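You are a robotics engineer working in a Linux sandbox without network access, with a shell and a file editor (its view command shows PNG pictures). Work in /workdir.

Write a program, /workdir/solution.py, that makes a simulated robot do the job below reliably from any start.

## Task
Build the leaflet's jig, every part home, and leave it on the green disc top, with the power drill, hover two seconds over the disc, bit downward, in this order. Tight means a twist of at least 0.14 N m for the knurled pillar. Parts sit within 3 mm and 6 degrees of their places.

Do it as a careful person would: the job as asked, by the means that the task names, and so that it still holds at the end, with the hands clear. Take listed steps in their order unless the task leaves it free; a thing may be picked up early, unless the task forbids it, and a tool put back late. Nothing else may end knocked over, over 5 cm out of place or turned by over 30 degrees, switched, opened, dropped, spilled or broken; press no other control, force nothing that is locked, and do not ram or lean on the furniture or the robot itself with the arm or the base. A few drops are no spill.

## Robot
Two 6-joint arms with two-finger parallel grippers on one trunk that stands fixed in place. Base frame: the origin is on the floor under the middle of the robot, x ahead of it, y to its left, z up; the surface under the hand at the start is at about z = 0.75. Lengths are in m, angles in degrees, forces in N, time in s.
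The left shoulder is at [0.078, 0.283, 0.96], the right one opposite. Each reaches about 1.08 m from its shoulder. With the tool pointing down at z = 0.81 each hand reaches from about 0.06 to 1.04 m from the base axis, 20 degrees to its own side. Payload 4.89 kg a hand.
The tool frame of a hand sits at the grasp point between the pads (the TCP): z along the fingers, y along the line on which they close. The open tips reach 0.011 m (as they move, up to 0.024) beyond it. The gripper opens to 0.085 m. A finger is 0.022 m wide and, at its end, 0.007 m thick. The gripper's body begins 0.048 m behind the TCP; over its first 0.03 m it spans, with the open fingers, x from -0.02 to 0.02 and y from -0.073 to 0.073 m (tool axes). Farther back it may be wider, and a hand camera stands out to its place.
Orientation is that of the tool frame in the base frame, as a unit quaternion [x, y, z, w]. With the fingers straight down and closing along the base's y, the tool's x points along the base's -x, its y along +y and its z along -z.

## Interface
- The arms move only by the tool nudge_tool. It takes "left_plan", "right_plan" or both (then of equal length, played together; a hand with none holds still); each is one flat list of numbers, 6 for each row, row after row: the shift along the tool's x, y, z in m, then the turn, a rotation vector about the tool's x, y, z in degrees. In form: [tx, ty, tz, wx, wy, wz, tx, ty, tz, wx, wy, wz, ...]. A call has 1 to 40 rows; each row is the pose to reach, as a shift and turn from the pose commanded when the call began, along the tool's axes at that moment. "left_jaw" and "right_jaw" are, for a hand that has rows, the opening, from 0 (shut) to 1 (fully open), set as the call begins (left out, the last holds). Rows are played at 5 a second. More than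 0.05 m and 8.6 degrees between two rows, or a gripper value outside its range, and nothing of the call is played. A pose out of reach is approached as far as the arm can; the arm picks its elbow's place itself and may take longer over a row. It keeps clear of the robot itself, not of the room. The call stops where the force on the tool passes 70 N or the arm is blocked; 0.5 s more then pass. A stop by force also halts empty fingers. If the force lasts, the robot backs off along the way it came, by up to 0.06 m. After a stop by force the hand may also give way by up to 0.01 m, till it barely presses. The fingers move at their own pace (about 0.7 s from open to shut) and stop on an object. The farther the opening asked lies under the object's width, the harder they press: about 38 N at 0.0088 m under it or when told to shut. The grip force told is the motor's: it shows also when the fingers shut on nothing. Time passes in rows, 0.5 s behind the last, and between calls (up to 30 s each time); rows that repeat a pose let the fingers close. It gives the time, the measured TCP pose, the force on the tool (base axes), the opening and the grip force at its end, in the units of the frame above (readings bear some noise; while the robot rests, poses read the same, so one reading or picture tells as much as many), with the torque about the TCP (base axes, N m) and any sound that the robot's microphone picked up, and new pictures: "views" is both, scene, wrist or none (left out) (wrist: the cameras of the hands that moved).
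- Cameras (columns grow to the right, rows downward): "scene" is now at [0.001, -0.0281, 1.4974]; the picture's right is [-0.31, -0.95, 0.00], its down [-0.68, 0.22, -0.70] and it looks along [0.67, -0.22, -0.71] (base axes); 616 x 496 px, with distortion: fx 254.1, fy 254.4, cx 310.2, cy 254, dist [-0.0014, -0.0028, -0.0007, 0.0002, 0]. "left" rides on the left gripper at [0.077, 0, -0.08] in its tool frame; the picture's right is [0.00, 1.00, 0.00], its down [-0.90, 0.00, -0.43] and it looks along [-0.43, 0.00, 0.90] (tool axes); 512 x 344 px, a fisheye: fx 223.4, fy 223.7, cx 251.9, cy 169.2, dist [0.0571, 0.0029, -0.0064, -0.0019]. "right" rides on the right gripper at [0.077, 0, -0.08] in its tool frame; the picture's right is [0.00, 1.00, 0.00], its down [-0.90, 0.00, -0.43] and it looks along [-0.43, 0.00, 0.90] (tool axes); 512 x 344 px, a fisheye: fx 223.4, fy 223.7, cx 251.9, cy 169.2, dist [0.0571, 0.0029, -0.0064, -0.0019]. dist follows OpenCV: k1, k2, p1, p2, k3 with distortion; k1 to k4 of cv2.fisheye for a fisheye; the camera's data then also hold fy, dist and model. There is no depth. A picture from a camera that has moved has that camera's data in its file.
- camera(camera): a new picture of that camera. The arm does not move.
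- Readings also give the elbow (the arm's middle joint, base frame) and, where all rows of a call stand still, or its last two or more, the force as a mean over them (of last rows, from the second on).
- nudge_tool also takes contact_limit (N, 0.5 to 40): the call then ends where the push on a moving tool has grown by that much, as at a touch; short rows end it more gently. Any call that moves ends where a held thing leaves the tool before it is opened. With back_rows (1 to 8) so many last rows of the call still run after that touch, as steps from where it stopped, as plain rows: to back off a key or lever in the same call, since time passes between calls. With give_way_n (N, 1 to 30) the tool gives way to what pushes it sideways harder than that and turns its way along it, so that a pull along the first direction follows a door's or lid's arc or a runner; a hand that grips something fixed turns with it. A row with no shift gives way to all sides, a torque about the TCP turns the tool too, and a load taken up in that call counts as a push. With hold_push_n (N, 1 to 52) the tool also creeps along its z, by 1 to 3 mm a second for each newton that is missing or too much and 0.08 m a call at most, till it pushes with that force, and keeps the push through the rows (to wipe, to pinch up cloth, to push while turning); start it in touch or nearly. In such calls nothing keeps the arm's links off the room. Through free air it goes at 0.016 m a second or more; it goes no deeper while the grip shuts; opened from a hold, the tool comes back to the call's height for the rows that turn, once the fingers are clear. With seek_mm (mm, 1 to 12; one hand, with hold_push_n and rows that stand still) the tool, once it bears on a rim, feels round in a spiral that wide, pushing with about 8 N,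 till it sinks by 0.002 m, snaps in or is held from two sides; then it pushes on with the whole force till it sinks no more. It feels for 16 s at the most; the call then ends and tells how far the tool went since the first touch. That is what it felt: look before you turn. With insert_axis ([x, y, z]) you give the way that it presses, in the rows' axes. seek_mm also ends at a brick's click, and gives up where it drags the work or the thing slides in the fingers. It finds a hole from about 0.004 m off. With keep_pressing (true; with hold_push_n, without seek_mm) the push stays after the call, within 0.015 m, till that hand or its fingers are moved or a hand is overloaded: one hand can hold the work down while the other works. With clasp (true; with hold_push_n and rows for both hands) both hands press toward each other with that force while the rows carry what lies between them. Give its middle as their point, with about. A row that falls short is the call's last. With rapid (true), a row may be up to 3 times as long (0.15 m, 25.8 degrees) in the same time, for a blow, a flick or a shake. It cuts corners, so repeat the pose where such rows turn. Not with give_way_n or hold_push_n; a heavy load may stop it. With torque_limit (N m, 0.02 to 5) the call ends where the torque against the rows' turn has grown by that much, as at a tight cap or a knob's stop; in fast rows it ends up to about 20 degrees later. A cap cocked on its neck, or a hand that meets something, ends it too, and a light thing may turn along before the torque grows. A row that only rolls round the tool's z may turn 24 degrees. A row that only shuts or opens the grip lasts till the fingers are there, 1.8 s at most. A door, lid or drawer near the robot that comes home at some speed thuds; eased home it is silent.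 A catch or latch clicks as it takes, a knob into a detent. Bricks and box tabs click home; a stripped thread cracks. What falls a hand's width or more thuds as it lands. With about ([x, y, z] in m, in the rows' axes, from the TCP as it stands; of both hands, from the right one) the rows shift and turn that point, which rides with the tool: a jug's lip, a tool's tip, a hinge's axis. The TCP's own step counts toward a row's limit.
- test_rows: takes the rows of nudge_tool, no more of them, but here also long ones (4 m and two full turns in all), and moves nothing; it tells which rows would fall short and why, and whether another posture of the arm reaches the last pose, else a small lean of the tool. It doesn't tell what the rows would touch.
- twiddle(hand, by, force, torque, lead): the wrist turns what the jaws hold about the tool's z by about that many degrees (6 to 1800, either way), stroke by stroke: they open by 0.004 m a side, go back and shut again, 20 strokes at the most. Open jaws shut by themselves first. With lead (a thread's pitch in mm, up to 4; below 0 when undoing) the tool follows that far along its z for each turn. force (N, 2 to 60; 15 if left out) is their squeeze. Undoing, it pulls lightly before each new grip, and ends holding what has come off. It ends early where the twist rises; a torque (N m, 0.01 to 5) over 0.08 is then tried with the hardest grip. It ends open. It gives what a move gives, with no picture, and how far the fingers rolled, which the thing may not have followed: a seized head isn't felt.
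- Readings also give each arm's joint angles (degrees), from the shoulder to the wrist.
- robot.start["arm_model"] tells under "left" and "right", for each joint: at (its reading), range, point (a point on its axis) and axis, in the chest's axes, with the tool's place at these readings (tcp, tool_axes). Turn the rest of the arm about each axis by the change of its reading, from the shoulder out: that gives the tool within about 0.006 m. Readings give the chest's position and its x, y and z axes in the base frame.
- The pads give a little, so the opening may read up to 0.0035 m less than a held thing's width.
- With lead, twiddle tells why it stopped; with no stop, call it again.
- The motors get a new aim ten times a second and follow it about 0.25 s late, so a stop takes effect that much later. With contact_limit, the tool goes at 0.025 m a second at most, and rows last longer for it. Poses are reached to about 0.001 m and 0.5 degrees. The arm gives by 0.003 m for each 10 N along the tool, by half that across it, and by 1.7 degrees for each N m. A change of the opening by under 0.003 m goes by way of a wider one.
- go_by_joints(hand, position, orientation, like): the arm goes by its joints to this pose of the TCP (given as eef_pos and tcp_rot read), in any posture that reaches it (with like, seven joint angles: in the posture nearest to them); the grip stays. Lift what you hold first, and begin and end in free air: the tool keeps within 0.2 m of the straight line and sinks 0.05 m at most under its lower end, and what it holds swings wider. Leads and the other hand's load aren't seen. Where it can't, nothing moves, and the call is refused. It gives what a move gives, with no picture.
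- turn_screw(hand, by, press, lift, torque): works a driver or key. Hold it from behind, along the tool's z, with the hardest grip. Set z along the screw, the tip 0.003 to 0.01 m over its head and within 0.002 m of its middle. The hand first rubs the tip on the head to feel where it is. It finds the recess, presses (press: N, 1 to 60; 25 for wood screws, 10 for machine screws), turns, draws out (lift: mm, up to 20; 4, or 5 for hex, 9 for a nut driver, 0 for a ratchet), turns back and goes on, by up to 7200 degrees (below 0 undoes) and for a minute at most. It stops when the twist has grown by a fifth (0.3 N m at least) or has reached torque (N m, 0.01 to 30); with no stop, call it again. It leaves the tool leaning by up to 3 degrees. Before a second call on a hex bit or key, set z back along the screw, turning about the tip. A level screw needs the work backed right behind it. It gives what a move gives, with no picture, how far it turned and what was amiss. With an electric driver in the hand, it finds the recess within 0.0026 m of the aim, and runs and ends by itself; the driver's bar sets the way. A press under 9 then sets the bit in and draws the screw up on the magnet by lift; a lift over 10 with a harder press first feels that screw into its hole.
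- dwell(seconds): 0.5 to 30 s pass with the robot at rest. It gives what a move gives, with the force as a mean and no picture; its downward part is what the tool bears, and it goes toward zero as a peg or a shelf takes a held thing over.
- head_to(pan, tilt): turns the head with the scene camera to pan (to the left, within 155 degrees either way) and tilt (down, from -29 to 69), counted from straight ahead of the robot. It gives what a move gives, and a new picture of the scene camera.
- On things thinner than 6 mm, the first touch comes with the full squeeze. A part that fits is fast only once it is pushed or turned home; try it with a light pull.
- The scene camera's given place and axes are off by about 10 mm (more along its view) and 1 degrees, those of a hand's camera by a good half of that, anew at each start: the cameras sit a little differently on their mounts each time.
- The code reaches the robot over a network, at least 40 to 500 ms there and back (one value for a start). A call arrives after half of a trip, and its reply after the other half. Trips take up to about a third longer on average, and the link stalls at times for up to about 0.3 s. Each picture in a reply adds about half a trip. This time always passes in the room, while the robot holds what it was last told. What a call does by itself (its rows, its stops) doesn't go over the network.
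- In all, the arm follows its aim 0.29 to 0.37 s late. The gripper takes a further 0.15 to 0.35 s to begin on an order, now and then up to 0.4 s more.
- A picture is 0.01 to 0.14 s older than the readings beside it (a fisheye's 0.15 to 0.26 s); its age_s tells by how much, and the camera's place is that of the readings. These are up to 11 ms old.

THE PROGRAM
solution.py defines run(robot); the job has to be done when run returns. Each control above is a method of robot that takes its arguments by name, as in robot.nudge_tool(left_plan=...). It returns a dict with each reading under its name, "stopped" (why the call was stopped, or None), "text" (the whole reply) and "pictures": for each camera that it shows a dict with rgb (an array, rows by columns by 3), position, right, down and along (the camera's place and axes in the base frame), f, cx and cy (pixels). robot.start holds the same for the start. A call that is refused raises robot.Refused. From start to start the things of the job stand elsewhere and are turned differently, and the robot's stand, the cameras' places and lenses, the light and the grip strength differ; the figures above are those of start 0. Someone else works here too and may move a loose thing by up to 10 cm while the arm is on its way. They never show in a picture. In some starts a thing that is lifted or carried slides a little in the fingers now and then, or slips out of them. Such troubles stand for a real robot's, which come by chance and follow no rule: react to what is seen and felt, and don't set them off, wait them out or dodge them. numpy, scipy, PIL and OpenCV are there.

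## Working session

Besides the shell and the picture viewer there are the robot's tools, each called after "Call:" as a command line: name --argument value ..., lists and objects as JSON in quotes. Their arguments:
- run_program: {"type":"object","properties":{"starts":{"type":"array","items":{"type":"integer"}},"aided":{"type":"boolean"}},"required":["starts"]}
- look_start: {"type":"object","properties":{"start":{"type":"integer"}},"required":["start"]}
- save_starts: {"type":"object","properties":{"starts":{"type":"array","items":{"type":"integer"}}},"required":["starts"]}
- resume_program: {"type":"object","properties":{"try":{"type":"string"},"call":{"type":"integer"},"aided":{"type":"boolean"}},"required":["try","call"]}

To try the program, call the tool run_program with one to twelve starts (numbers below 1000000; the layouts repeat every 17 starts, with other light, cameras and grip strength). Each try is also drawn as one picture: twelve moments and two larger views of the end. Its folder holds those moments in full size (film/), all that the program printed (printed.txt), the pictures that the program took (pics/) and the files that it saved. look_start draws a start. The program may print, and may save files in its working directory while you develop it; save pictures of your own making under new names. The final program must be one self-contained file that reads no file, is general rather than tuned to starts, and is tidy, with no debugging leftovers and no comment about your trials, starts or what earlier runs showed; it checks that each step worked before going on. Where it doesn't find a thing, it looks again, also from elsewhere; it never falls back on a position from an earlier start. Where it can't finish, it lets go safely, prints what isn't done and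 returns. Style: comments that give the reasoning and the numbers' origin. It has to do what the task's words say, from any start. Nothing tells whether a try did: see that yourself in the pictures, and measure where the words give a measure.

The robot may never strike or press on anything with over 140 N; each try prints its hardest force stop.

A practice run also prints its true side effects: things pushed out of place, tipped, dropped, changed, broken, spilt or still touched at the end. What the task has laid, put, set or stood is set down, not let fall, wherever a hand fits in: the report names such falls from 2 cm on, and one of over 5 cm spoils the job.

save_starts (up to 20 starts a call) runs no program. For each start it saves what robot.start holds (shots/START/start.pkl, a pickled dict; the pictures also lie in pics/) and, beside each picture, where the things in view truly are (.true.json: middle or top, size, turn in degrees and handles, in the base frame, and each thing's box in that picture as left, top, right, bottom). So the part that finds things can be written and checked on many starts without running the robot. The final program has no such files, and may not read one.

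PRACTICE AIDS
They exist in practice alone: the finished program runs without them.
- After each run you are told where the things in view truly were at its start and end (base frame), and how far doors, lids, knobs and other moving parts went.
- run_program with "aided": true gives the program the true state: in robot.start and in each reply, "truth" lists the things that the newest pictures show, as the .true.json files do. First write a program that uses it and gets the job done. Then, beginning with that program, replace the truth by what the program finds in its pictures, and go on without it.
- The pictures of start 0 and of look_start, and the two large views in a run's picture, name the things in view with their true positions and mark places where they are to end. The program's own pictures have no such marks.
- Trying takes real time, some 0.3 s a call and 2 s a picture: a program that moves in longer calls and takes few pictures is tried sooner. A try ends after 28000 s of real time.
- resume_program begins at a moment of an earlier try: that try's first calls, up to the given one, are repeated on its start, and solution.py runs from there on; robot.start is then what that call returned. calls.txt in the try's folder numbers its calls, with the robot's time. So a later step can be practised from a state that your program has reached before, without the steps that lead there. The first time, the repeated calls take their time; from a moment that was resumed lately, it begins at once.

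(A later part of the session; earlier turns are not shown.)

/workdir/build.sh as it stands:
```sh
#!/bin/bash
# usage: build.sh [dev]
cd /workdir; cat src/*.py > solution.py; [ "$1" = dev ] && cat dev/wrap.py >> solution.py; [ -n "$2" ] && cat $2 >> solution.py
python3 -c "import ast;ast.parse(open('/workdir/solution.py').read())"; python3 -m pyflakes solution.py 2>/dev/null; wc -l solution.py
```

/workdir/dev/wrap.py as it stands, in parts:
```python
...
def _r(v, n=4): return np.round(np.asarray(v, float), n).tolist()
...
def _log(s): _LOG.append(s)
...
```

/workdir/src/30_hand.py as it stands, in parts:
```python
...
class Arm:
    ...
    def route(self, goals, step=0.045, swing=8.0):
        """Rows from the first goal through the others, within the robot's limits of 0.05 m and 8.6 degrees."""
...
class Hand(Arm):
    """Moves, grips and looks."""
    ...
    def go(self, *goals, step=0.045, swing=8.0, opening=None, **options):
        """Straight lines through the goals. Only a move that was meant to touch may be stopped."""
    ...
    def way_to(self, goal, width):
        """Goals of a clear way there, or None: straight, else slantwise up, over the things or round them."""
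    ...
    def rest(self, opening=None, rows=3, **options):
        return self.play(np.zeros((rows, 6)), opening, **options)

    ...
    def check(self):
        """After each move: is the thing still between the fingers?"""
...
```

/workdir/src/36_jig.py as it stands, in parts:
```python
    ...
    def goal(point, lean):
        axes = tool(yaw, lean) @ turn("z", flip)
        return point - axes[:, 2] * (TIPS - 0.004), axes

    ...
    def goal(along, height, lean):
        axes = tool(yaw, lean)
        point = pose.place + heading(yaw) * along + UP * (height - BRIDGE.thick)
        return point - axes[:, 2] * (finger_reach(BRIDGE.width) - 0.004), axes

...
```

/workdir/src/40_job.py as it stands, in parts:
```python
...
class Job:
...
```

Call:
run_program --starts '[102,103,104,105,106,107,108,109,110,111]'

```text
start 102: the program ran to its end; ended at 794 s after 361 calls; force stops 0; side effects: none; picture: runs/029_start102/film.png
truly, at the start (base frame, m): green disc top top [0.735, -0.425, 0.997], turned -1.0 degrees; jig base middle [0.715, 0.26, 0.777], turned -90.0 degrees; jig bridge middle [0.632, 0.26, 0.776], turned -90.0 degrees; knurled pillar middle [0.555, 0.355, 0.78], turned 0.0 degrees; drill bush middle [0.521, 0.032, 0.762], turned 64.0 degrees; knurled pillar middle [0.463, 0.342, 0.771], turned 148.0 degrees; drill bush middle [0.448, 0.207, 0.762], turned -125.0 degrees; power drill middle [0.861, 0.141, 0.888], turned 173.0 degrees; round green disc middle [0.736, -0.425, 0.888], turned -1.0 degrees
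truly, at the end (base frame, m): green disc top top [0.735, -0.425, 0.997], turned -1.0 degrees; jig base middle [0.743, -0.516, 1.004], turned -1.0 degrees; jig bridge middle [0.743, -0.516, 1.032], turned -1.0 degrees; knurled pillar middle [0.681, -0.515, 1.022], turned 129.0 degrees; drill bush middle [0.765, -0.516, 1.038], turned 67.0 degrees; drill bush middle [0.721, -0.516, 1.038], turned -114.0 degrees; power drill middle [0.861, 0.14, 0.888], turned 172.0 degrees; round green disc middle [0.736, -0.425, 0.888], turned -1.0 degrees
truly, parts that move: drill chuck turns from 0 (shut) to 360 (open) degrees: 0 at the start, 0 to 0 on the way, 0 at the end; drill torque collar turns from 0 (shut) to 240 (open) degrees: 240 at the start, 240 to 240 on the way, 240 at the end; drill speed switch slides from 0 (shut) to 12 (open) mm: 0 at the start, 0 to 0 on the way, 0 at the end; drill trigger slides from 0 (shut) to 9 (open) mm: -0 at the start, -0 to -0 on the way, -0 at the end; battery release button turns from 0 (shut) to 12 (open) degrees: -0 at the start, -0 to -0 on the way, -0 at the end; drill direction switch slides from -5 (shut) to 5 (open) mm: 5 at the start, 5 to 5 on the way, 5 at the end
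fit bridge: there is no room to grip the bridge

start 103: the program ran to its end; ended at 786 s after 325 calls; force stops 0; side effects: none; picture: runs/029_start103/film.png
truly, at the start (base frame, m): green disc top top [0.822, -0.344, 0.997], turned 1.0 degrees; jig base middle [0.815, 0.26, 0.777], turned -90.0 degrees; jig bridge middle [0.732, 0.26, 0.776], turned -90.0 degrees; knurled pillar middle [0.542, 0.134, 0.771], turned -170.0 degrees; drill bush middle [0.544, 0.301, 0.762], turned 20.0 degrees; knurled pillar middle [0.538, 0.374, 0.771], turned 143.0 degrees; drill bush middle [0.655, 0.165, 0.77], turned 0.0 degrees; power drill middle [0.978, 0.063, 0.888], turned 176.0 degrees; round green disc middle [0.823, -0.344, 0.888], turned 1.0 degrees
truly, at the end (base frame, m): green disc top top [0.822, -0.344, 0.997], turned 1.0 degrees; jig base middle [0.839, -0.435, 1.004], turned 5.0 degrees; jig bridge middle [0.839, -0.434, 1.032], turned 5.0 degrees; knurled pillar middle [0.777, -0.441, 1.022], turned -32.0 degrees; drill bush middle [0.861, -0.432, 1.038], turned 27.0 degrees; drill bush middle [0.817, -0.436, 1.038], turned 6.0 degrees; power drill middle [0.975, 0.06, 0.888], turned 176.0 degrees; round green disc middle [0.823, -0.344, 0.888], turned 1.0 degrees
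truly, parts that move: drill chuck turns from 0 (shut) to 360 (open) degrees: 0 at the start, 0 to 0 on the way, 0 at the end; drill torque collar turns from 0 (shut) to 240 (open) degrees: 240 at the start, 240 to 240 on the way, 240 at the end; drill trigger slides from 0 (shut) to 9 (open) mm: -0 at the start, -0 to -0 on the way, -0 at the end; battery release button turns from 0 (shut) to 12 (open) degrees: -0 at the start, -0 to -0 on the way, -0 at the end; drill speed switch slides from 0 (shut) to 12 (open) mm: 0 at the start, 0 to 0 on the way, 0 at the end; drill direction switch slides from -5 (shut) to 5 (open) mm: 5 at the start, 5 to 5 on the way, 5 at the end

start 104: the program ran to its end; ended at 792 s after 364 calls; force stops 0; side effects: none; picture: runs/029_start104/film.png
truly, at the start (base frame, m): green disc top top [0.824, -0.497, 0.997], turned 1.0 degrees; jig base middle [0.815, 0.21, 0.777], turned -90.0 degrees; jig bridge middle [0.732, 0.21, 0.776], turned -90.0 degrees; knurled pillar middle [0.655, 0.305, 0.78], turned 0.0 degrees; drill bush middle [0.558, 0.302, 0.762], turned -72.0 degrees; knurled pillar middle [0.588, 0.068, 0.771], turned -81.0 degrees; drill bush middle [0.655, 0.115, 0.77], turned 0.0 degrees; power drill middle [1.003, 0.042, 0.888], turned 157.0 degrees; round green disc middle [0.824, -0.497, 0.888], turned 1.0 degrees
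truly, at the end (base frame, m): green disc top top [0.824, -0.497, 0.997], turned 1.0 degrees; jig base middle [0.816, -0.592, 1.004], turned -7.0 degrees; jig bridge middle [0.816, -0.592, 1.032], turned -7.0 degrees; knurled pillar middle [0.755, -0.585, 1.022], turned 124.0 degrees; drill bush middle [0.838, -0.595, 1.038], turned -74.0 degrees; drill bush middle [0.794, -0.59, 1.038], turned -2.0 degrees; power drill middle [0.997, 0.05, 0.888], turned 155.0 degrees; round green disc middle [0.824, -0.497, 0.888], turned 1.0 degrees
truly, parts that move: drill chuck turns from 0 (shut) to 360 (open) degrees: 0 at the start, 0 to 0 on the way, 0 at the end; drill torque collar turns from 0 (shut) to 240 (open) degrees: 240 at the start, 240 to 240 on the way, 240 at the end; drill speed switch slides from 0 (shut) to 12 (open) mm: 0 at the start, 0 to 0 on the way, 0 at the end; drill trigger slides from 0 (shut) to 9 (open) mm: -0 at the start, -0 to -0 on the way, -0 at the end; battery release button turns from 0 (shut) to 12 (open) degrees: -0 at the start, -0 to -0 on the way, -0 at the end; drill direction switch slides from -5 (shut) to 5 (open) mm: 5 at the start, 5 to 5 on the way, 5 at the end
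fit bridge: there is no room to grip the bridge

start 105: the program ran to its end; ended at 839 s after 387 calls; force stops 0; side effects: none; picture: runs/029_start105/film.png
truly, at the start (base frame, m): green disc top top [0.754, -0.404, 0.997], turned 2.0 degrees; jig base middle [0.765, 0.26, 0.777], turned -90.0 degrees; jig bridge middle [0.682, 0.26, 0.776], turned -90.0 degrees; knurled pillar middle [0.526, 0.236, 0.771], turned -79.0 degrees; drill bush middle [0.605, 0.225, 0.77], turned 0.0 degrees; knurled pillar middle [0.505, 0.09, 0.771], turned 124.0 degrees; drill bush middle [0.516, 0.313, 0.762], turned 115.0 degrees; power drill middle [0.851, 0.038, 0.888], turned 151.0 degrees; round green disc middle [0.755, -0.404, 0.888], turned 2.0 degrees; drill chuck middle [0.743, 0.099, 0.948], turned to 0.0 degrees (shut 0.0, open 360.0)
truly, at the end (base frame, m): green disc top top [0.754, -0.404, 0.997], turned 2.0 degrees; jig base middle [0.754, -0.499, 1.004], turned 1.0 degrees; jig bridge middle [0.754, -0.499, 1.032], turned 1.0 degrees; knurled pillar middle [0.692, -0.5, 1.022], turned 132.0 degrees; drill bush middle [0.732, -0.499, 1.038], turned 1.0 degrees; knurled pillar middle [0.816, -0.498, 1.022], turned 180.0 degrees; drill bush middle [0.776, -0.498, 1.038], turned 114.0 degrees; power drill middle [0.851, 0.038, 0.888], turned 151.0 degrees; round green disc middle [0.755, -0.404, 0.888], turned 2.0 degrees
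truly, parts that move: drill chuck turns from 0 (shut) to 360 (open) degrees: 0 at the start, 0 to 0 on the way, 0 at the end; drill torque collar turns from 0 (shut) to 240 (open) degrees: 240 at the start, 240 to 240 on the way, 240 at the end; drill speed switch slides from 0 (shut) to 12 (open) mm: 0 at the start, 0 to 0 on the way, 0 at the end; drill trigger slides from 0 (shut) to 9 (open) mm: -0 at the start, -0 to -0 on the way, -0 at the end; battery release button turns from 0 (shut) to 12 (open) degrees: -0 at the start, -0 to -0 on the way, -0 at the end; drill direction switch slides from -5 (shut) to 5 (open) mm: 5 at the start, 5 to 5 on the way, 5 at the end

start 106: the program ran to its end; ended at 1043 s after 462 calls; force stops 0; side effects: none; picture: runs/029_start106/film.png
truly, at the start (base frame, m): green disc top top [0.811, -0.526, 0.997], turned -2.0 degrees; jig base middle [0.815, 0.11, 0.777], turned -90.0 degrees; jig bridge middle [0.732, 0.11, 0.776], turned -90.0 degrees; knurled pillar middle [0.616, -0.095, 0.771], turned -62.0 degrees; drill bush middle [0.585, 0.076, 0.762], turned -20.0 degrees; knurled pillar middle [0.536, 0.203, 0.771], turned 114.0 degrees; drill bush middle [0.655, 0.015, 0.77], turned 0.0 degrees; power drill middle [0.968, -0.051, 0.888], turned 165.0 degrees; round green disc middle [0.812, -0.526, 0.888], turned -2.0 degrees
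truly, at the end (base frame, m): green disc top top [0.811, -0.526, 0.997], turned -2.0 degrees; jig base middle [0.801, -0.613, 1.004], turned -8.0 degrees; jig bridge middle [0.801, -0.612, 1.032], turned -8.0 degrees; drill bush middle [0.822, -0.616, 1.038], turned -31.0 degrees; knurled pillar middle [0.74, -0.604, 1.022], turned -126.0 degrees; drill bush middle [0.779, -0.609, 1.038], turned -3.0 degrees; power drill middle [0.967, -0.05, 0.888], turned 164.0 degrees; round green disc middle [0.812, -0.526, 0.888], turned -2.0 degrees
truly, parts that move: drill chuck turns from 0 (shut) to 360 (open) degrees: 0 at the start, 0 to 0 on the way, 0 at the end; drill torque collar turns from 0 (shut) to 240 (open) degrees: 240 at the start, 240 to 240 on the way, 240 at the end; drill speed switch slides from 0 (shut) to 12 (open) mm: 0 at the start, 0 to 0 on the way, 0 at the end; drill trigger slides from 0 (shut) to 9 (open) mm: -0 at the start, -0 to -0 on the way, -0 at the end; battery release button turns from 0 (shut) to 12 (open) degrees: -0 at the start, -0 to -0 on the way, -0 at the end; drill direction switch slides from -5 (shut) to 5 (open) mm: 5 at the start, 5 to 5 on the way, 5 at the end
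fit pillar: the pillar 1 slipped out of the fingers
fit pillar: the pillar 1 met something on its way
drawing back: the pillar 1 slipped out of the fingers

start 107: the program ran to its end; ended at 867 s after 365 calls; force stops 0; side effects: none; picture: runs/029_start107/film.png
truly, at the start (base frame, m): green disc top top [0.878, -0.462, 0.997], turned 2.0 degrees; jig base middle [0.865, 0.21, 0.777], turned -90.0 degrees; jig bridge middle [0.782, 0.21, 0.776], turned -90.0 degrees; knurled pillar middle [0.596, 0.313, 0.771], turned 152.0 degrees; drill bush middle [0.636, 0.18, 0.762], turned -162.0 degrees; knurled pillar middle [0.705, 0.245, 0.78], turned 0.0 degrees; drill bush middle [0.71, 0.033, 0.762], turned 155.0 degrees; power drill middle [1.03, -0.005, 0.888], turned 148.0 degrees; round green disc middle [0.878, -0.462, 0.888], turned 2.0 degrees
truly, at the end (base frame, m): green disc top top [0.878, -0.462, 0.997], turned 2.0 degrees; jig base middle [0.9, -0.546, 1.004], turned -3.0 degrees; jig bridge middle [0.9, -0.546, 1.032], turned -3.0 degrees; knurled pillar middle [0.962, -0.549, 1.022], turned -150.0 degrees; drill bush middle [0.878, -0.545, 1.038], turned -161.0 degrees; knurled pillar middle [0.838, -0.543, 1.022], turned 124.0 degrees; drill bush middle [0.922, -0.547, 1.038], turned 155.0 degrees; power drill middle [1.032, -0.006, 0.888], turned 148.0 degrees; round green disc middle [0.878, -0.462, 0.888], turned 2.0 degrees
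truly, parts that move: drill chuck turns from 0 (shut) to 360 (open) degrees: 0 at the start, 0 to 0 on the way, 0 at the end; drill torque collar turns from 0 (shut) to 240 (open) degrees: 240 at the start, 240 to 240 on the way, 240 at the end; drill trigger slides from 0 (shut) to 9 (open) mm: -0 at the start, -0 to -0 on the way, -0 at the end; battery release button turns from 0 (shut) to 12 (open) degrees: -0 at the start, -0 to -0 on the way, -0 at the end; drill speed switch slides from 0 (shut) to 12 (open) mm: 0 at the start, 0 to 0 on the way, 0 at the end; drill direction switch slides from -5 (shut) to 5 (open) mm: 5 at the start, 5 to 5 on the way, 5 at the end
fit bridge: there is no room to grip the bridge

start 108: the program ran to its end; ended at 786 s after 352 calls; force stops 0; side effects: none; picture: runs/029_start108/film.png
truly, at the start (base frame, m): green disc top top [0.712, -0.388, 0.997], turned 0.0 degrees; jig base middle [0.715, 0.26, 0.777], turned -90.0 degrees; jig bridge middle [0.632, 0.26, 0.776], turned -90.0 degrees; knurled pillar middle [0.554, 0.035, 0.771], turned 152.0 degrees; drill bush middle [0.477, 0.119, 0.762], turned 41.0 degrees; knurled pillar middle [0.469, 0.288, 0.771], turned -160.0 degrees; drill bush middle [0.555, 0.165, 0.77], turned 0.0 degrees; power drill middle [0.806, 0.046, 0.888], turned 164.0 degrees; round green disc middle [0.713, -0.388, 0.888], turned 0.0 degrees; drill chuck middle [0.686, 0.081, 0.948], turned to 0.0 degrees (shut 0.0, open 360.0); drill torque collar middle [0.723, 0.071, 0.948], turned to 240.0 degrees (shut 0.0, open 240.0)
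truly, at the end (base frame, m): green disc top top [0.712, -0.388, 0.997], turned 0.0 degrees; jig base middle [0.729, -0.475, 1.004], turned 3.0 degrees; jig bridge middle [0.729, -0.475, 1.032], turned 3.0 degrees; drill bush middle [0.751, -0.474, 1.038], turned 26.0 degrees; knurled pillar middle [0.667, -0.478, 1.022], turned -65.0 degrees; drill bush middle [0.707, -0.476, 1.038], turned 3.0 degrees; power drill middle [0.801, 0.045, 0.888], turned 163.0 degrees; round green disc middle [0.713, -0.388, 0.888], turned 0.0 degrees
truly, parts that move: drill chuck turns from 0 (shut) to 360 (open) degrees: 0 at the start, 0 to 0 on the way, -0 at the end; drill torque collar turns from 0 (shut) to 240 (open) degrees: 240 at the start, 240 to 240 on the way, 240 at the end; drill speed switch slides from 0 (shut) to 12 (open) mm: 0 at the start, 0 to 0 on the way, 0 at the end; drill trigger slides from 0 (shut) to 9 (open) mm: -0 at the start, -0 to -0 on the way, -0 at the end; battery release button turns from 0 (shut) to 12 (open) degrees: -0 at the start, -0 to -0 on the way, -0 at the end; drill direction switch slides from -5 (shut) to 5 (open) mm: 5 at the start, 5 to 5 on the way, 5 at the end

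start 109: the program ran to its end; ended at 729 s after 327 calls; force stops 0; side effects: none; picture: runs/029_start109/film.png
truly, at the start (base frame, m): green disc top top [0.754, -0.417, 0.997], turned -2.0 degrees; jig base middle [0.765, 0.21, 0.777], turned -90.0 degrees; jig bridge middle [0.682, 0.21, 0.776], turned -90.0 degrees; knurled pillar middle [0.53, 0.329, 0.771], turned 73.0 degrees; drill bush middle [0.641, 0.039, 0.762], turned -147.0 degrees; knurled pillar middle [0.605, 0.245, 0.78], turned 0.0 degrees; drill bush middle [0.494, 0.125, 0.762], turned -157.0 degrees; power drill middle [0.988, 0.011, 0.888], turned -164.0 degrees; round green disc middle [0.754, -0.417, 0.888], turned -2.0 degrees
truly, at the end (base frame, m): green disc top top [0.754, -0.417, 0.997], turned -2.0 degrees; jig base middle [0.744, -0.504, 1.004], turned 0.0 degrees; jig bridge middle [0.744, -0.504, 1.032], turned 0.0 degrees; drill bush middle [0.722, -0.504, 1.038], turned -86.0 degrees; knurled pillar middle [0.682, -0.504, 1.022], turned 129.0 degrees; drill bush middle [0.766, -0.504, 1.038], turned -157.0 degrees; power drill middle [0.989, 0.013, 0.888], turned -162.0 degrees; round green disc middle [0.754, -0.417, 0.888], turned -2.0 degrees
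truly, parts that move: drill chuck turns from 0 (shut) to 360 (open) degrees: 0 at the start, 0 to 0 on the way, 0 at the end; drill torque collar turns from 0 (shut) to 240 (open) degrees: 240 at the start, 240 to 240 on the way, 240 at the end; battery release button turns from 0 (shut) to 12 (open) degrees: -0 at the start, -0 to -0 on the way, -0 at the end; drill trigger slides from 0 (shut) to 9 (open) mm: -0 at the start, -0 to -0 on the way, -0 at the end; drill speed switch slides from 0 (shut) to 12 (open) mm: 0 at the start, 0 to 0 on the way, 0 at the end; drill direction switch slides from -5 (shut) to 5 (open) mm: 5 at the start, 5 to 5 on the way, 5 at the end

start 110: the program ran to its end; ended at 998 s after 433 calls; force stops 0; side effects: none; picture: runs/029_start110/film.png
truly, at the start (base frame, m): green disc top top [0.836, -0.462, 0.997], turned 0.0 degrees; jig base middle [0.815, 0.16, 0.777], turned -90.0 degrees; jig bridge middle [0.732, 0.16, 0.776], turned -90.0 degrees; knurled pillar middle [0.655, 0.255, 0.78], turned 0.0 degrees; drill bush middle [0.543, 0.099, 0.762], turned 2.0 degrees; knurled pillar middle [0.552, 0.145, 0.771], turned -159.0 degrees; drill bush middle [0.578, -0.082, 0.762], turned 64.0 degrees; power drill middle [1.02, -0.025, 0.888], turned 150.0 degrees; round green disc middle [0.836, -0.462, 0.888], turned 0.0 degrees
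truly, at the end (base frame, m): green disc top top [0.836, -0.462, 0.997], turned 0.0 degrees; jig base middle [0.841, -0.547, 1.004], turned 177.0 degrees; jig bridge middle [0.841, -0.547, 1.032], turned 178.0 degrees; knurled pillar middle [0.903, -0.55, 1.022], turned -57.0 degrees; drill bush middle [0.863, -0.547, 1.038], turned -160.0 degrees; knurled pillar middle [0.779, -0.544, 1.022], turned 18.0 degrees; drill bush middle [0.819, -0.546, 1.038], turned 66.0 degrees; power drill middle [1.023, -0.027, 0.888], turned 147.0 degrees; round green disc middle [0.836, -0.462, 0.888], turned 0.0 degrees
truly, parts that move: drill chuck turns from 0 (shut) to 360 (open) degrees: 0 at the start, 0 to 0 on the way, -0 at the end; drill torque collar turns from 0 (shut) to 240 (open) degrees: 240 at the start, 240 to 240 on the way, 240 at the end; battery release button turns from 0 (shut) to 12 (open) degrees: -0 at the start, -0 to -0 on the way, -0 at the end; drill speed switch slides from 0 (shut) to 12 (open) mm: 0 at the start, 0 to 0 on the way, 0 at the end; drill trigger slides from 0 (shut) to 9 (open) mm: -0 at the start, -0 to -0 on the way, -0 at the end; drill direction switch slides from -5 (shut) to 5 (open) mm: 5 at the start, 5 to 5 on the way, 5 at the end
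fit bridge: there is no room to grip the bridge
jig to disc: the base slipped out of the fingers
return drill: something lies under the drill

start 111: the program ran to its end; ended at 791 s after 330 calls; force stops 0; side effects: none; picture: runs/029_start111/film.png
truly, at the start (base frame, m): green disc top top [0.775, -0.36, 0.997], turned 3.0 degrees; jig base middle [0.765, 0.26, 0.777], turned -90.0 degrees; jig bridge middle [0.682, 0.26, 0.776], turned -90.0 degrees; knurled pillar middle [0.605, 0.355, 0.78], turned 0.0 degrees; drill bush middle [0.546, 0.061, 0.762], turned -2.0 degrees; knurled pillar middle [0.605, 0.295, 0.78], turned 0.0 degrees; drill bush middle [0.505, 0.187, 0.762], turned -106.0 degrees; power drill middle [0.956, 0.083, 0.888], turned -164.0 degrees; round green disc middle [0.775, -0.36, 0.888], turned 3.0 degrees
truly, at the end (base frame, m): green disc top top [0.775, -0.36, 0.997], turned 3.0 degrees; jig base middle [0.785, -0.447, 1.004], turned 5.0 degrees; jig bridge middle [0.786, -0.446, 1.032], turned 5.0 degrees; drill bush middle [0.808, -0.444, 1.038], turned 2.0 degrees; knurled pillar middle [0.724, -0.452, 1.022], turned -167.0 degrees; drill bush middle [0.764, -0.448, 1.038], turned -108.0 degrees; power drill middle [0.957, 0.085, 0.888], turned -163.0 degrees; round green disc middle [0.775, -0.36, 0.888], turned 3.0 degrees
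truly, parts that move: drill chuck turns from 0 (shut) to 360 (open) degrees: 0 at the start, 0 to 0 on the way, 0 at the end; drill torque collar turns from 0 (shut) to 240 (open) degrees: 240 at the start, 240 to 240 on the way, 240 at the end; drill trigger slides from 0 (shut) to 9 (open) mm: -0 at the start, -0 to -0 on the way, -0 at the end; battery release button turns from 0 (shut) to 12 (open) degrees: -0 at the start, -0 to -0 on the way, -0 at the end; drill speed switch slides from 0 (shut) to 12 (open) mm: 0 at the start, 0 to 0 on the way, 0 at the end; drill direction switch slides from -5 (shut) to 5 (open) mm: 5 at the start, 5 to 5 on the way, 5 at the end
```

View /workdir/runs/029_start110/film.png

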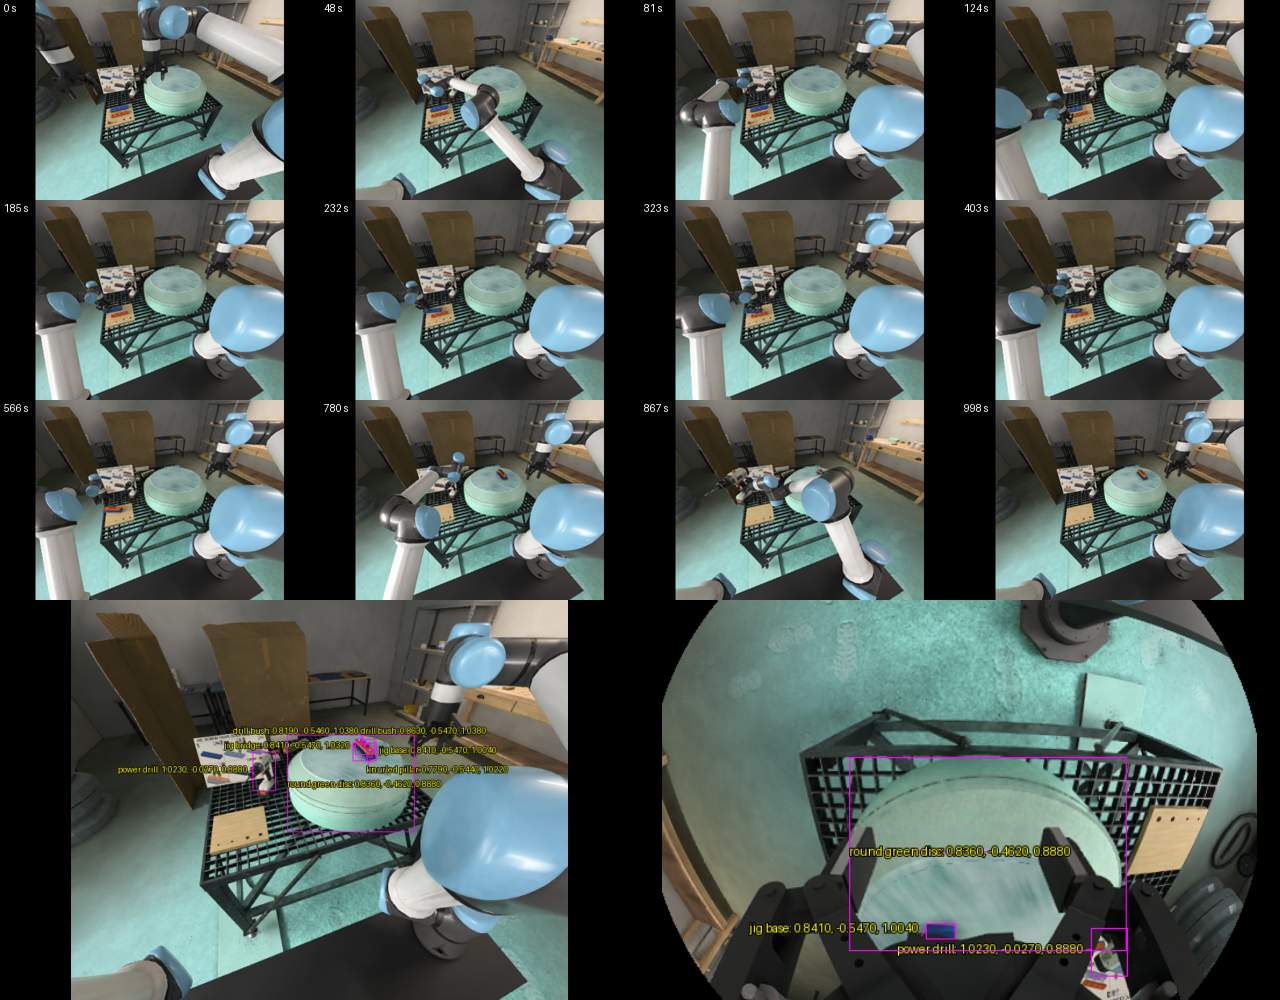

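```bash
cd /workdir; cp solution.py old/solution_029.py; ls runs/029_start110 runs/029_start110/film; ls runs/029_start110/pics | tail -12; sed -n 1,6p runs/029_start110/calls.txt | cut -c1-400; grep -n dwell runs/029_start110/calls.txt | cut -c1-300; cat runs/029_start110/printed.txt
```

```text
runs/029_start110:
calls.txt
film
film.png
pics
printed.txt
solution.py

runs/029_start110/film:
00_0s.png
01_48s.png
02_81s.png
03_124s.png
04_185s.png
05_232s.png
06_323s.png
07_403s.png
08_566s.png
09_780s.png
10_867s.png
11_998s.png
442_left.json
442_left.png
444_left.json
444_left.png
447_left.json
447_left.png
467_left.json
467_left.png
469_left.json
469_left.png
472_left.json
472_left.png
1 4.7 s nudge_tool
2 4.9 s camera
3 7.2 s nudge_tool
4 7.4 s camera
5 11.0 s nudge_tool
6 13.5 s nudge_tool
382:382 858.0 s dwell
fit bridge: there is no room to grip the bridge
jig to disc: the base slipped out of the fingers
return drill: something lies under the drill
```

```bash
cd /workdir; cat > dev/x_dropjig.py <<'EOF'

_travel = Hand.travel
_DROPPED = []
def _travel2(self, goal, opening=None, **pace):
    if self.thing == 'base' and self.side == 'right' and not _DROPPED:
        _DROPPED.append(1)
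        way = self.way_to(goal, self.width)
        rows = self.route([self.aim, *way], 0.045, 6.0)
        top = next(i for i, r in enumerate(rows) if r[0][2] > goal[0][2] - 0.005)
        k = 1 + int(abs(self.robot.start['left_eef_pos'][1]) * 1e4) % (top + 1)
        _log(f"INJECT at row {k} of {len(rows)}, top {top}: {_r(rows[k-1][0])}")
        self.go(*rows[:k], **pace)
        thing, self.thing = self.thing, None
        self.go(*rows[k:], opening=0.066, **pace)
        self.rest(0.045); self.thing = thing; self.check()
    return _travel(self, goal, opening, **pace)
Hand.travel = _travel2
Job.hover_drill = lambda self: None
EOF
./build.sh dev dev/x_dropjig.py
```

```text
2023 solution.py
```

Call:
run_program --starts '[60,61,62,63,64,65]' --aided true

```text
start 60: the program ran to its end; ended at 707 s after 308 calls; force stops 0; side effects: none; picture: runs/030_start60/film.png
truly, at the start (base frame, m): green disc top top [0.775, -0.36, 0.997], turned 3.0 degrees; jig base middle [0.765, 0.26, 0.777], turned -90.0 degrees; jig bridge middle [0.682, 0.26, 0.776], turned -90.0 degrees; knurled pillar middle [0.605, 0.355, 0.78], turned 0.0 degrees; drill bush middle [0.546, 0.061, 0.762], turned -2.0 degrees; knurled pillar middle [0.605, 0.295, 0.78], turned 0.0 degrees; drill bush middle [0.505, 0.187, 0.762], turned -106.0 degrees; power drill middle [0.956, 0.083, 0.888], turned -164.0 degrees; round green disc middle [0.775, -0.36, 0.888], turned 3.0 degrees
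truly, at the end (base frame, m): green disc top top [0.775, -0.36, 0.997], turned 3.0 degrees; jig base middle [0.674, 0.137, 0.777], turned 19.0 degrees; jig bridge middle [0.674, 0.138, 0.804], turned 19.0 degrees; knurled pillar middle [0.732, 0.158, 0.794], turned 81.0 degrees; drill bush middle [0.695, 0.145, 0.81], turned 17.0 degrees; knurled pillar middle [0.616, 0.116, 0.794], turned -151.0 degrees; drill bush middle [0.653, 0.13, 0.81], turned -93.0 degrees; power drill middle [0.956, 0.083, 0.888], turned -164.0 degrees; round green disc middle [0.775, -0.36, 0.888], turned 3.0 degrees
truly, parts that move: drill chuck turns from 0 (shut) to 360 (open) degrees: 0 at the start, 0 to 0 on the way, 0 at the end; drill torque collar turns from 0 (shut) to 240 (open) degrees: 240 at the start, 240 to 240 on the way, 240 at the end; drill speed switch slides from 0 (shut) to 12 (open) mm: 0 at the start, 0 to 0 on the way, 0 at the end; drill trigger slides from 0 (shut) to 9 (open) mm: -0 at the start, -0 to -0 on the way, -0 at the end; battery release button turns from 0 (shut) to 12 (open) degrees: -0 at the start, -0 to -0 on the way, -0 at the end; drill direction switch slides from -5 (shut) to 5 (open) mm: 5 at the start, 5 to 5 on the way, 5 at the end
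jig to disc: the base slipped out of the fingers
jig to disc: the bridge is not in sight
jig to disc: the bridge is not in sight
jig to disc: the bridge is not in sight
jig to disc: the bridge is not in sight
jig to disc: the bridge is not in sight
jig to disc: the bridge is not in sight
jig to disc: the bridge is not in sight
Not done: jig to disc, <lambda>

start 61: the program ran to its end; ended at 662 s after 302 calls; force stops 0; side effects: none; picture: runs/030_start61/film.png
truly, at the start (base frame, m): green disc top top [0.764, -0.382, 0.997], turned 1.0 degrees; jig base middle [0.765, 0.26, 0.777], turned -90.0 degrees; jig bridge middle [0.682, 0.26, 0.776], turned -90.0 degrees; knurled pillar middle [0.514, 0.24, 0.771], turned 105.0 degrees; drill bush middle [0.529, 0.07, 0.762], turned -48.0 degrees; knurled pillar middle [0.605, 0.295, 0.78], turned 0.0 degrees; drill bush middle [0.505, 0.356, 0.762], turned 32.0 degrees; power drill middle [0.951, 0.043, 0.888], turned 161.0 degrees; round green disc middle [0.764, -0.382, 0.888], turned 1.0 degrees
truly, at the end (base frame, m): green disc top top [0.764, -0.382, 0.997], turned 1.0 degrees; jig base middle [0.589, 0.151, 0.777], turned 35.0 degrees; jig bridge middle [0.59, 0.151, 0.804], turned 35.0 degrees; knurled pillar middle [0.639, 0.186, 0.794], turned -169.0 degrees; drill bush middle [0.607, 0.163, 0.81], turned -13.0 degrees; knurled pillar middle [0.538, 0.115, 0.794], turned 161.0 degrees; drill bush middle [0.572, 0.138, 0.81], turned 66.0 degrees; power drill middle [0.951, 0.043, 0.888], turned 161.0 degrees; round green disc middle [0.764, -0.382, 0.888], turned 1.0 degrees
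truly, parts that move: drill chuck turns from 0 (shut) to 360 (open) degrees: 0 at the start, 0 to 0 on the way, 0 at the end; drill torque collar turns from 0 (shut) to 240 (open) degrees: 240 at the start, 240 to 240 on the way, 240 at the end; drill speed switch slides from 0 (shut) to 12 (open) mm: 0 at the start, 0 to 0 on the way, 0 at the end; drill trigger slides from 0 (shut) to 9 (open) mm: -0 at the start, -0 to -0 on the way, -0 at the end; battery release button turns from 0 (shut) to 12 (open) degrees: -0 at the start, -0 to -0 on the way, -0 at the end; drill direction switch slides from -5 (shut) to 5 (open) mm: 5 at the start, 5 to 5 on the way, 5 at the end
jig to disc: the base slipped out of the fingers
jig to disc: the bridge is not in sight
jig to disc: the bridge is not in sight
jig to disc: the bridge is not in sight
jig to disc: the bridge is not in sight
jig to disc: the bridge is not in sight
jig to disc: the bridge is not in sight
jig to disc: the bridge is not in sight
Not done: jig to disc, <lambda>

start 62: the program ran to its end; ended at 790 s after 350 calls; force stops 0; side effects: none; picture: runs/030_start62/film.png
truly, at the start (base frame, m): green disc top top [0.756, -0.433, 0.997], turned 2.0 degrees; jig base middle [0.765, 0.26, 0.777], turned -90.0 degrees; jig bridge middle [0.682, 0.26, 0.776], turned -90.0 degrees; knurled pillar middle [0.489, 0.335, 0.771], turned -150.0 degrees; drill bush middle [0.527, 0.142, 0.762], turned 80.0 degrees; knurled pillar middle [0.511, 0.402, 0.771], turned 26.0 degrees; drill bush middle [0.5, 0.193, 0.762], turned -101.0 degrees; power drill middle [0.918, 0.062, 0.888], turned 176.0 degrees; round green disc middle [0.757, -0.433, 0.888], turned 2.0 degrees
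truly, at the end (base frame, m): green disc top top [0.756, -0.433, 0.997], turned 2.0 degrees; jig base middle [0.614, 0.219, 0.777], turned 38.0 degrees; jig bridge middle [0.614, 0.218, 0.804], turned 38.0 degrees; knurled pillar middle [0.565, 0.181, 0.794], turned 18.0 degrees; drill bush middle [0.631, 0.232, 0.81], turned 106.0 degrees; knurled pillar middle [0.663, 0.257, 0.794], turned 124.0 degrees; drill bush middle [0.596, 0.205, 0.81], turned -75.0 degrees; power drill middle [0.918, 0.062, 0.888], turned 176.0 degrees; round green disc middle [0.757, -0.433, 0.888], turned 2.0 degrees
truly, parts that move: drill chuck turns from 0 (shut) to 360 (open) degrees: 0 at the start, 0 to 0 on the way, 0 at the end; drill torque collar turns from 0 (shut) to 240 (open) degrees: 240 at the start, 240 to 240 on the way, 240 at the end; drill speed switch slides from 0 (shut) to 12 (open) mm: 0 at the start, 0 to 0 on the way, 0 at the end; drill trigger slides from 0 (shut) to 9 (open) mm: -0 at the start, -0 to -0 on the way, -0 at the end; battery release button turns from 0 (shut) to 12 (open) degrees: -0 at the start, -0 to -0 on the way, -0 at the end; drill direction switch slides from -5 (shut) to 5 (open) mm: 5 at the start, 5 to 5 on the way, 5 at the end
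fit bush: the fingers missed the bush 1
jig to disc: the base slipped out of the fingers
jig to disc: the bridge is not in sight
jig to disc: the bridge is not in sight
jig to disc: the bridge is not in sight
jig to disc: the bridge is not in sight
jig to disc: the bridge is not in sight
jig to disc: the bridge is not in sight
jig to disc: the bridge is not in sight
Not done: jig to disc, <lambda>

start 63: the program ran to its end; ended at 668 s after 317 calls; force stops 0; side effects: none; picture: runs/030_start63/film.png
truly, at the start (base frame, m): green disc top top [0.768, -0.463, 0.997], turned 5.0 degrees; jig base middle [0.765, 0.21, 0.777], turned -90.0 degrees; jig bridge middle [0.682, 0.21, 0.776], turned -90.0 degrees; knurled pillar middle [0.503, 0.338, 0.771], turned 106.0 degrees; drill bush middle [0.605, 0.175, 0.77], turned 0.0 degrees; knurled pillar middle [0.501, 0.27, 0.771], turned -58.0 degrees; drill bush middle [0.526, 0.155, 0.762], turned 54.0 degrees; power drill middle [0.934, 0.031, 0.888], turned -176.0 degrees; round green disc middle [0.769, -0.463, 0.888], turned 5.0 degrees
truly, at the end (base frame, m): green disc top top [0.768, -0.463, 0.997], turned 5.0 degrees; jig base middle [0.746, 0.088, 0.799], turned -93.0 degrees; jig bridge middle [0.729, 0.168, 0.788], turned -117.0 degrees; knurled pillar middle [0.728, 0.031, 0.775], turned 52.0 degrees; drill bush middle [0.739, 0.187, 0.782], turned -117.0 degrees; knurled pillar middle [0.734, 0.15, 0.808], turned -132.0 degrees; drill bush middle [0.719, 0.148, 0.782], turned 176.0 degrees; power drill middle [0.934, 0.031, 0.888], turned -176.0 degrees; round green disc middle [0.769, -0.463, 0.888], turned 5.0 degrees
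truly, parts that move: drill chuck turns from 0 (shut) to 360 (open) degrees: 0 at the start, 0 to 0 on the way, 0 at the end; drill torque collar turns from 0 (shut) to 240 (open) degrees: 240 at the start, 240 to 240 on the way, 240 at the end; drill speed switch slides from 0 (shut) to 12 (open) mm: 0 at the start, 0 to 0 on the way, 0 at the end; drill trigger slides from 0 (shut) to 9 (open) mm: -0 at the start, -0 to -0 on the way, -0 at the end; battery release button turns from 0 (shut) to 12 (open) degrees: -0 at the start, -0 to -0 on the way, -0 at the end; drill direction switch slides from -5 (shut) to 5 (open) mm: 5 at the start, 5 to 5 on the way, 5 at the end
jig to disc: the base slipped out of the fingers
jig to disc: the bridge is not in sight
jig to disc: the bridge is not in sight
jig to disc: the bridge is not in sight
jig to disc: the bridge is not in sight
jig to disc: the bridge is not in sight
jig to disc: the bridge is not in sight
jig to disc: the bridge is not in sight
Not done: jig to disc, <lambda>

start 64: the program ran to its end; ended at 813 s after 388 calls; force stops 0; side effects: none; picture: runs/030_start64/film.png
truly, at the start (base frame, m): green disc top top [0.765, -0.35, 0.997], turned 0.0 degrees; jig base middle [0.765, 0.31, 0.777], turned -90.0 degrees; jig bridge middle [0.682, 0.31, 0.776], turned -90.0 degrees; knurled pillar middle [0.605, 0.405, 0.78], turned 0.0 degrees; drill bush middle [0.565, 0.117, 0.762], turned -20.0 degrees; knurled pillar middle [0.524, 0.328, 0.771], turned -4.0 degrees; drill bush middle [0.523, 0.28, 0.762], turned -147.0 degrees; power drill middle [0.976, 0.104, 0.888], turned 147.0 degrees; round green disc middle [0.766, -0.35, 0.888], turned 0.0 degrees
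truly, at the end (base frame, m): green disc top top [0.765, -0.35, 0.997], turned 0.0 degrees; jig base middle [0.663, 0.206, 0.777], turned 32.0 degrees; jig bridge middle [0.663, 0.205, 0.804], turned 33.0 degrees; knurled pillar middle [0.611, 0.172, 0.794], turned 163.0 degrees; drill bush middle [0.682, 0.217, 0.81], turned 11.0 degrees; knurled pillar middle [0.716, 0.239, 0.794], turned 141.0 degrees; drill bush middle [0.645, 0.194, 0.81], turned -126.0 degrees; power drill middle [0.976, 0.104, 0.888], turned 147.0 degrees; round green disc middle [0.766, -0.35, 0.888], turned 0.0 degrees
truly, parts that move: drill chuck turns from 0 (shut) to 360 (open) degrees: 0 at the start, 0 to 0 on the way, 0 at the end; drill torque collar turns from 0 (shut) to 240 (open) degrees: 240 at the start, 240 to 240 on the way, 240 at the end; drill trigger slides from 0 (shut) to 9 (open) mm: -0 at the start, -0 to -0 on the way, -0 at the end; battery release button turns from 0 (shut) to 12 (open) degrees: -0 at the start, -0 to -0 on the way, -0 at the end; drill speed switch slides from 0 (shut) to 12 (open) mm: 0 at the start, 0 to 0 on the way, 0 at the end; drill direction switch slides from -5 (shut) to 5 (open) mm: 5 at the start, 5 to 5 on the way, 5 at the end
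fit pillar: the pillar 1 did not go in
fit bridge: there is no room to grip the bridge
fit bush: the fingers missed the bush 1
jig to disc: the base slipped out of the fingers
jig to disc: the bridge is not in sight
jig to disc: the bridge is not in sight
jig to disc: the bridge is not in sight
jig to disc: the bridge is not in sight
jig to disc: the bridge is not in sight
jig to disc: the bridge is not in sight
jig to disc: the bridge is not in sight
Not done: jig to disc, <lambda>

start 65: the program ran to its end; ended at 636 s after 306 calls; force stops 0; side effects: none; picture: runs/030_start65/film.png
truly, at the start (base frame, m): green disc top top [0.831, -0.414, 0.997], turned 0.0 degrees; jig base middle [0.815, 0.26, 0.777], turned -90.0 degrees; jig bridge middle [0.732, 0.26, 0.776], turned -90.0 degrees; knurled pillar middle [0.655, 0.355, 0.78], turned 0.0 degrees; drill bush middle [0.573, 0.27, 0.762], turned 156.0 degrees; knurled pillar middle [0.655, 0.295, 0.78], turned 0.0 degrees; drill bush middle [0.581, 0.127, 0.762], turned 143.0 degrees; power drill middle [0.856, 0.017, 0.888], turned 147.0 degrees; round green disc middle [0.832, -0.414, 0.888], turned 0.0 degrees; drill chuck middle [0.751, 0.085, 0.948], turned to 0.0 degrees (shut 0.0, open 360.0)
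truly, at the end (base frame, m): green disc top top [0.831, -0.414, 0.997], turned 0.0 degrees; jig base middle [0.633, 0.224, 0.777], turned 31.0 degrees; jig bridge middle [0.628, 0.218, 0.838], turned 28.0 degrees; knurled pillar middle [0.687, 0.255, 0.794], turned 98.0 degrees; drill bush middle [0.609, 0.208, 0.831], turned -178.0 degrees; knurled pillar middle [0.58, 0.192, 0.794], turned -150.0 degrees; drill bush middle [0.641, 0.225, 0.856], turned -177.0 degrees; power drill middle [0.856, 0.017, 0.888], turned 147.0 degrees; round green disc middle [0.832, -0.414, 0.888], turned 0.0 degrees
truly, parts that move: drill chuck turns from 0 (shut) to 360 (open) degrees: 0 at the start, 0 to 0 on the way, 0 at the end; drill torque collar turns from 0 (shut) to 240 (open) degrees: 240 at the start, 240 to 240 on the way, 240 at the end; drill speed switch slides from 0 (shut) to 12 (open) mm: 0 at the start, 0 to 0 on the way, 0 at the end; drill trigger slides from 0 (shut) to 9 (open) mm: -0 at the start, -0 to -0 on the way, -0 at the end; battery release button turns from 0 (shut) to 12 (open) degrees: -0 at the start, -0 to -0 on the way, -0 at the end; drill direction switch slides from -5 (shut) to 5 (open) mm: 5 at the start, 5 to 5 on the way, 5 at the end
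jig to disc: the base slipped out of the fingers
jig to disc: the bridge is not in sight
jig to disc: the bridge is not in sight
jig to disc: the bridge is not in sight
jig to disc: the bridge is not in sight
jig to disc: the bridge is not in sight
jig to disc: the bridge is not in sight
jig to disc: the bridge is not in sight
Not done: jig to disc, <lambda>
```

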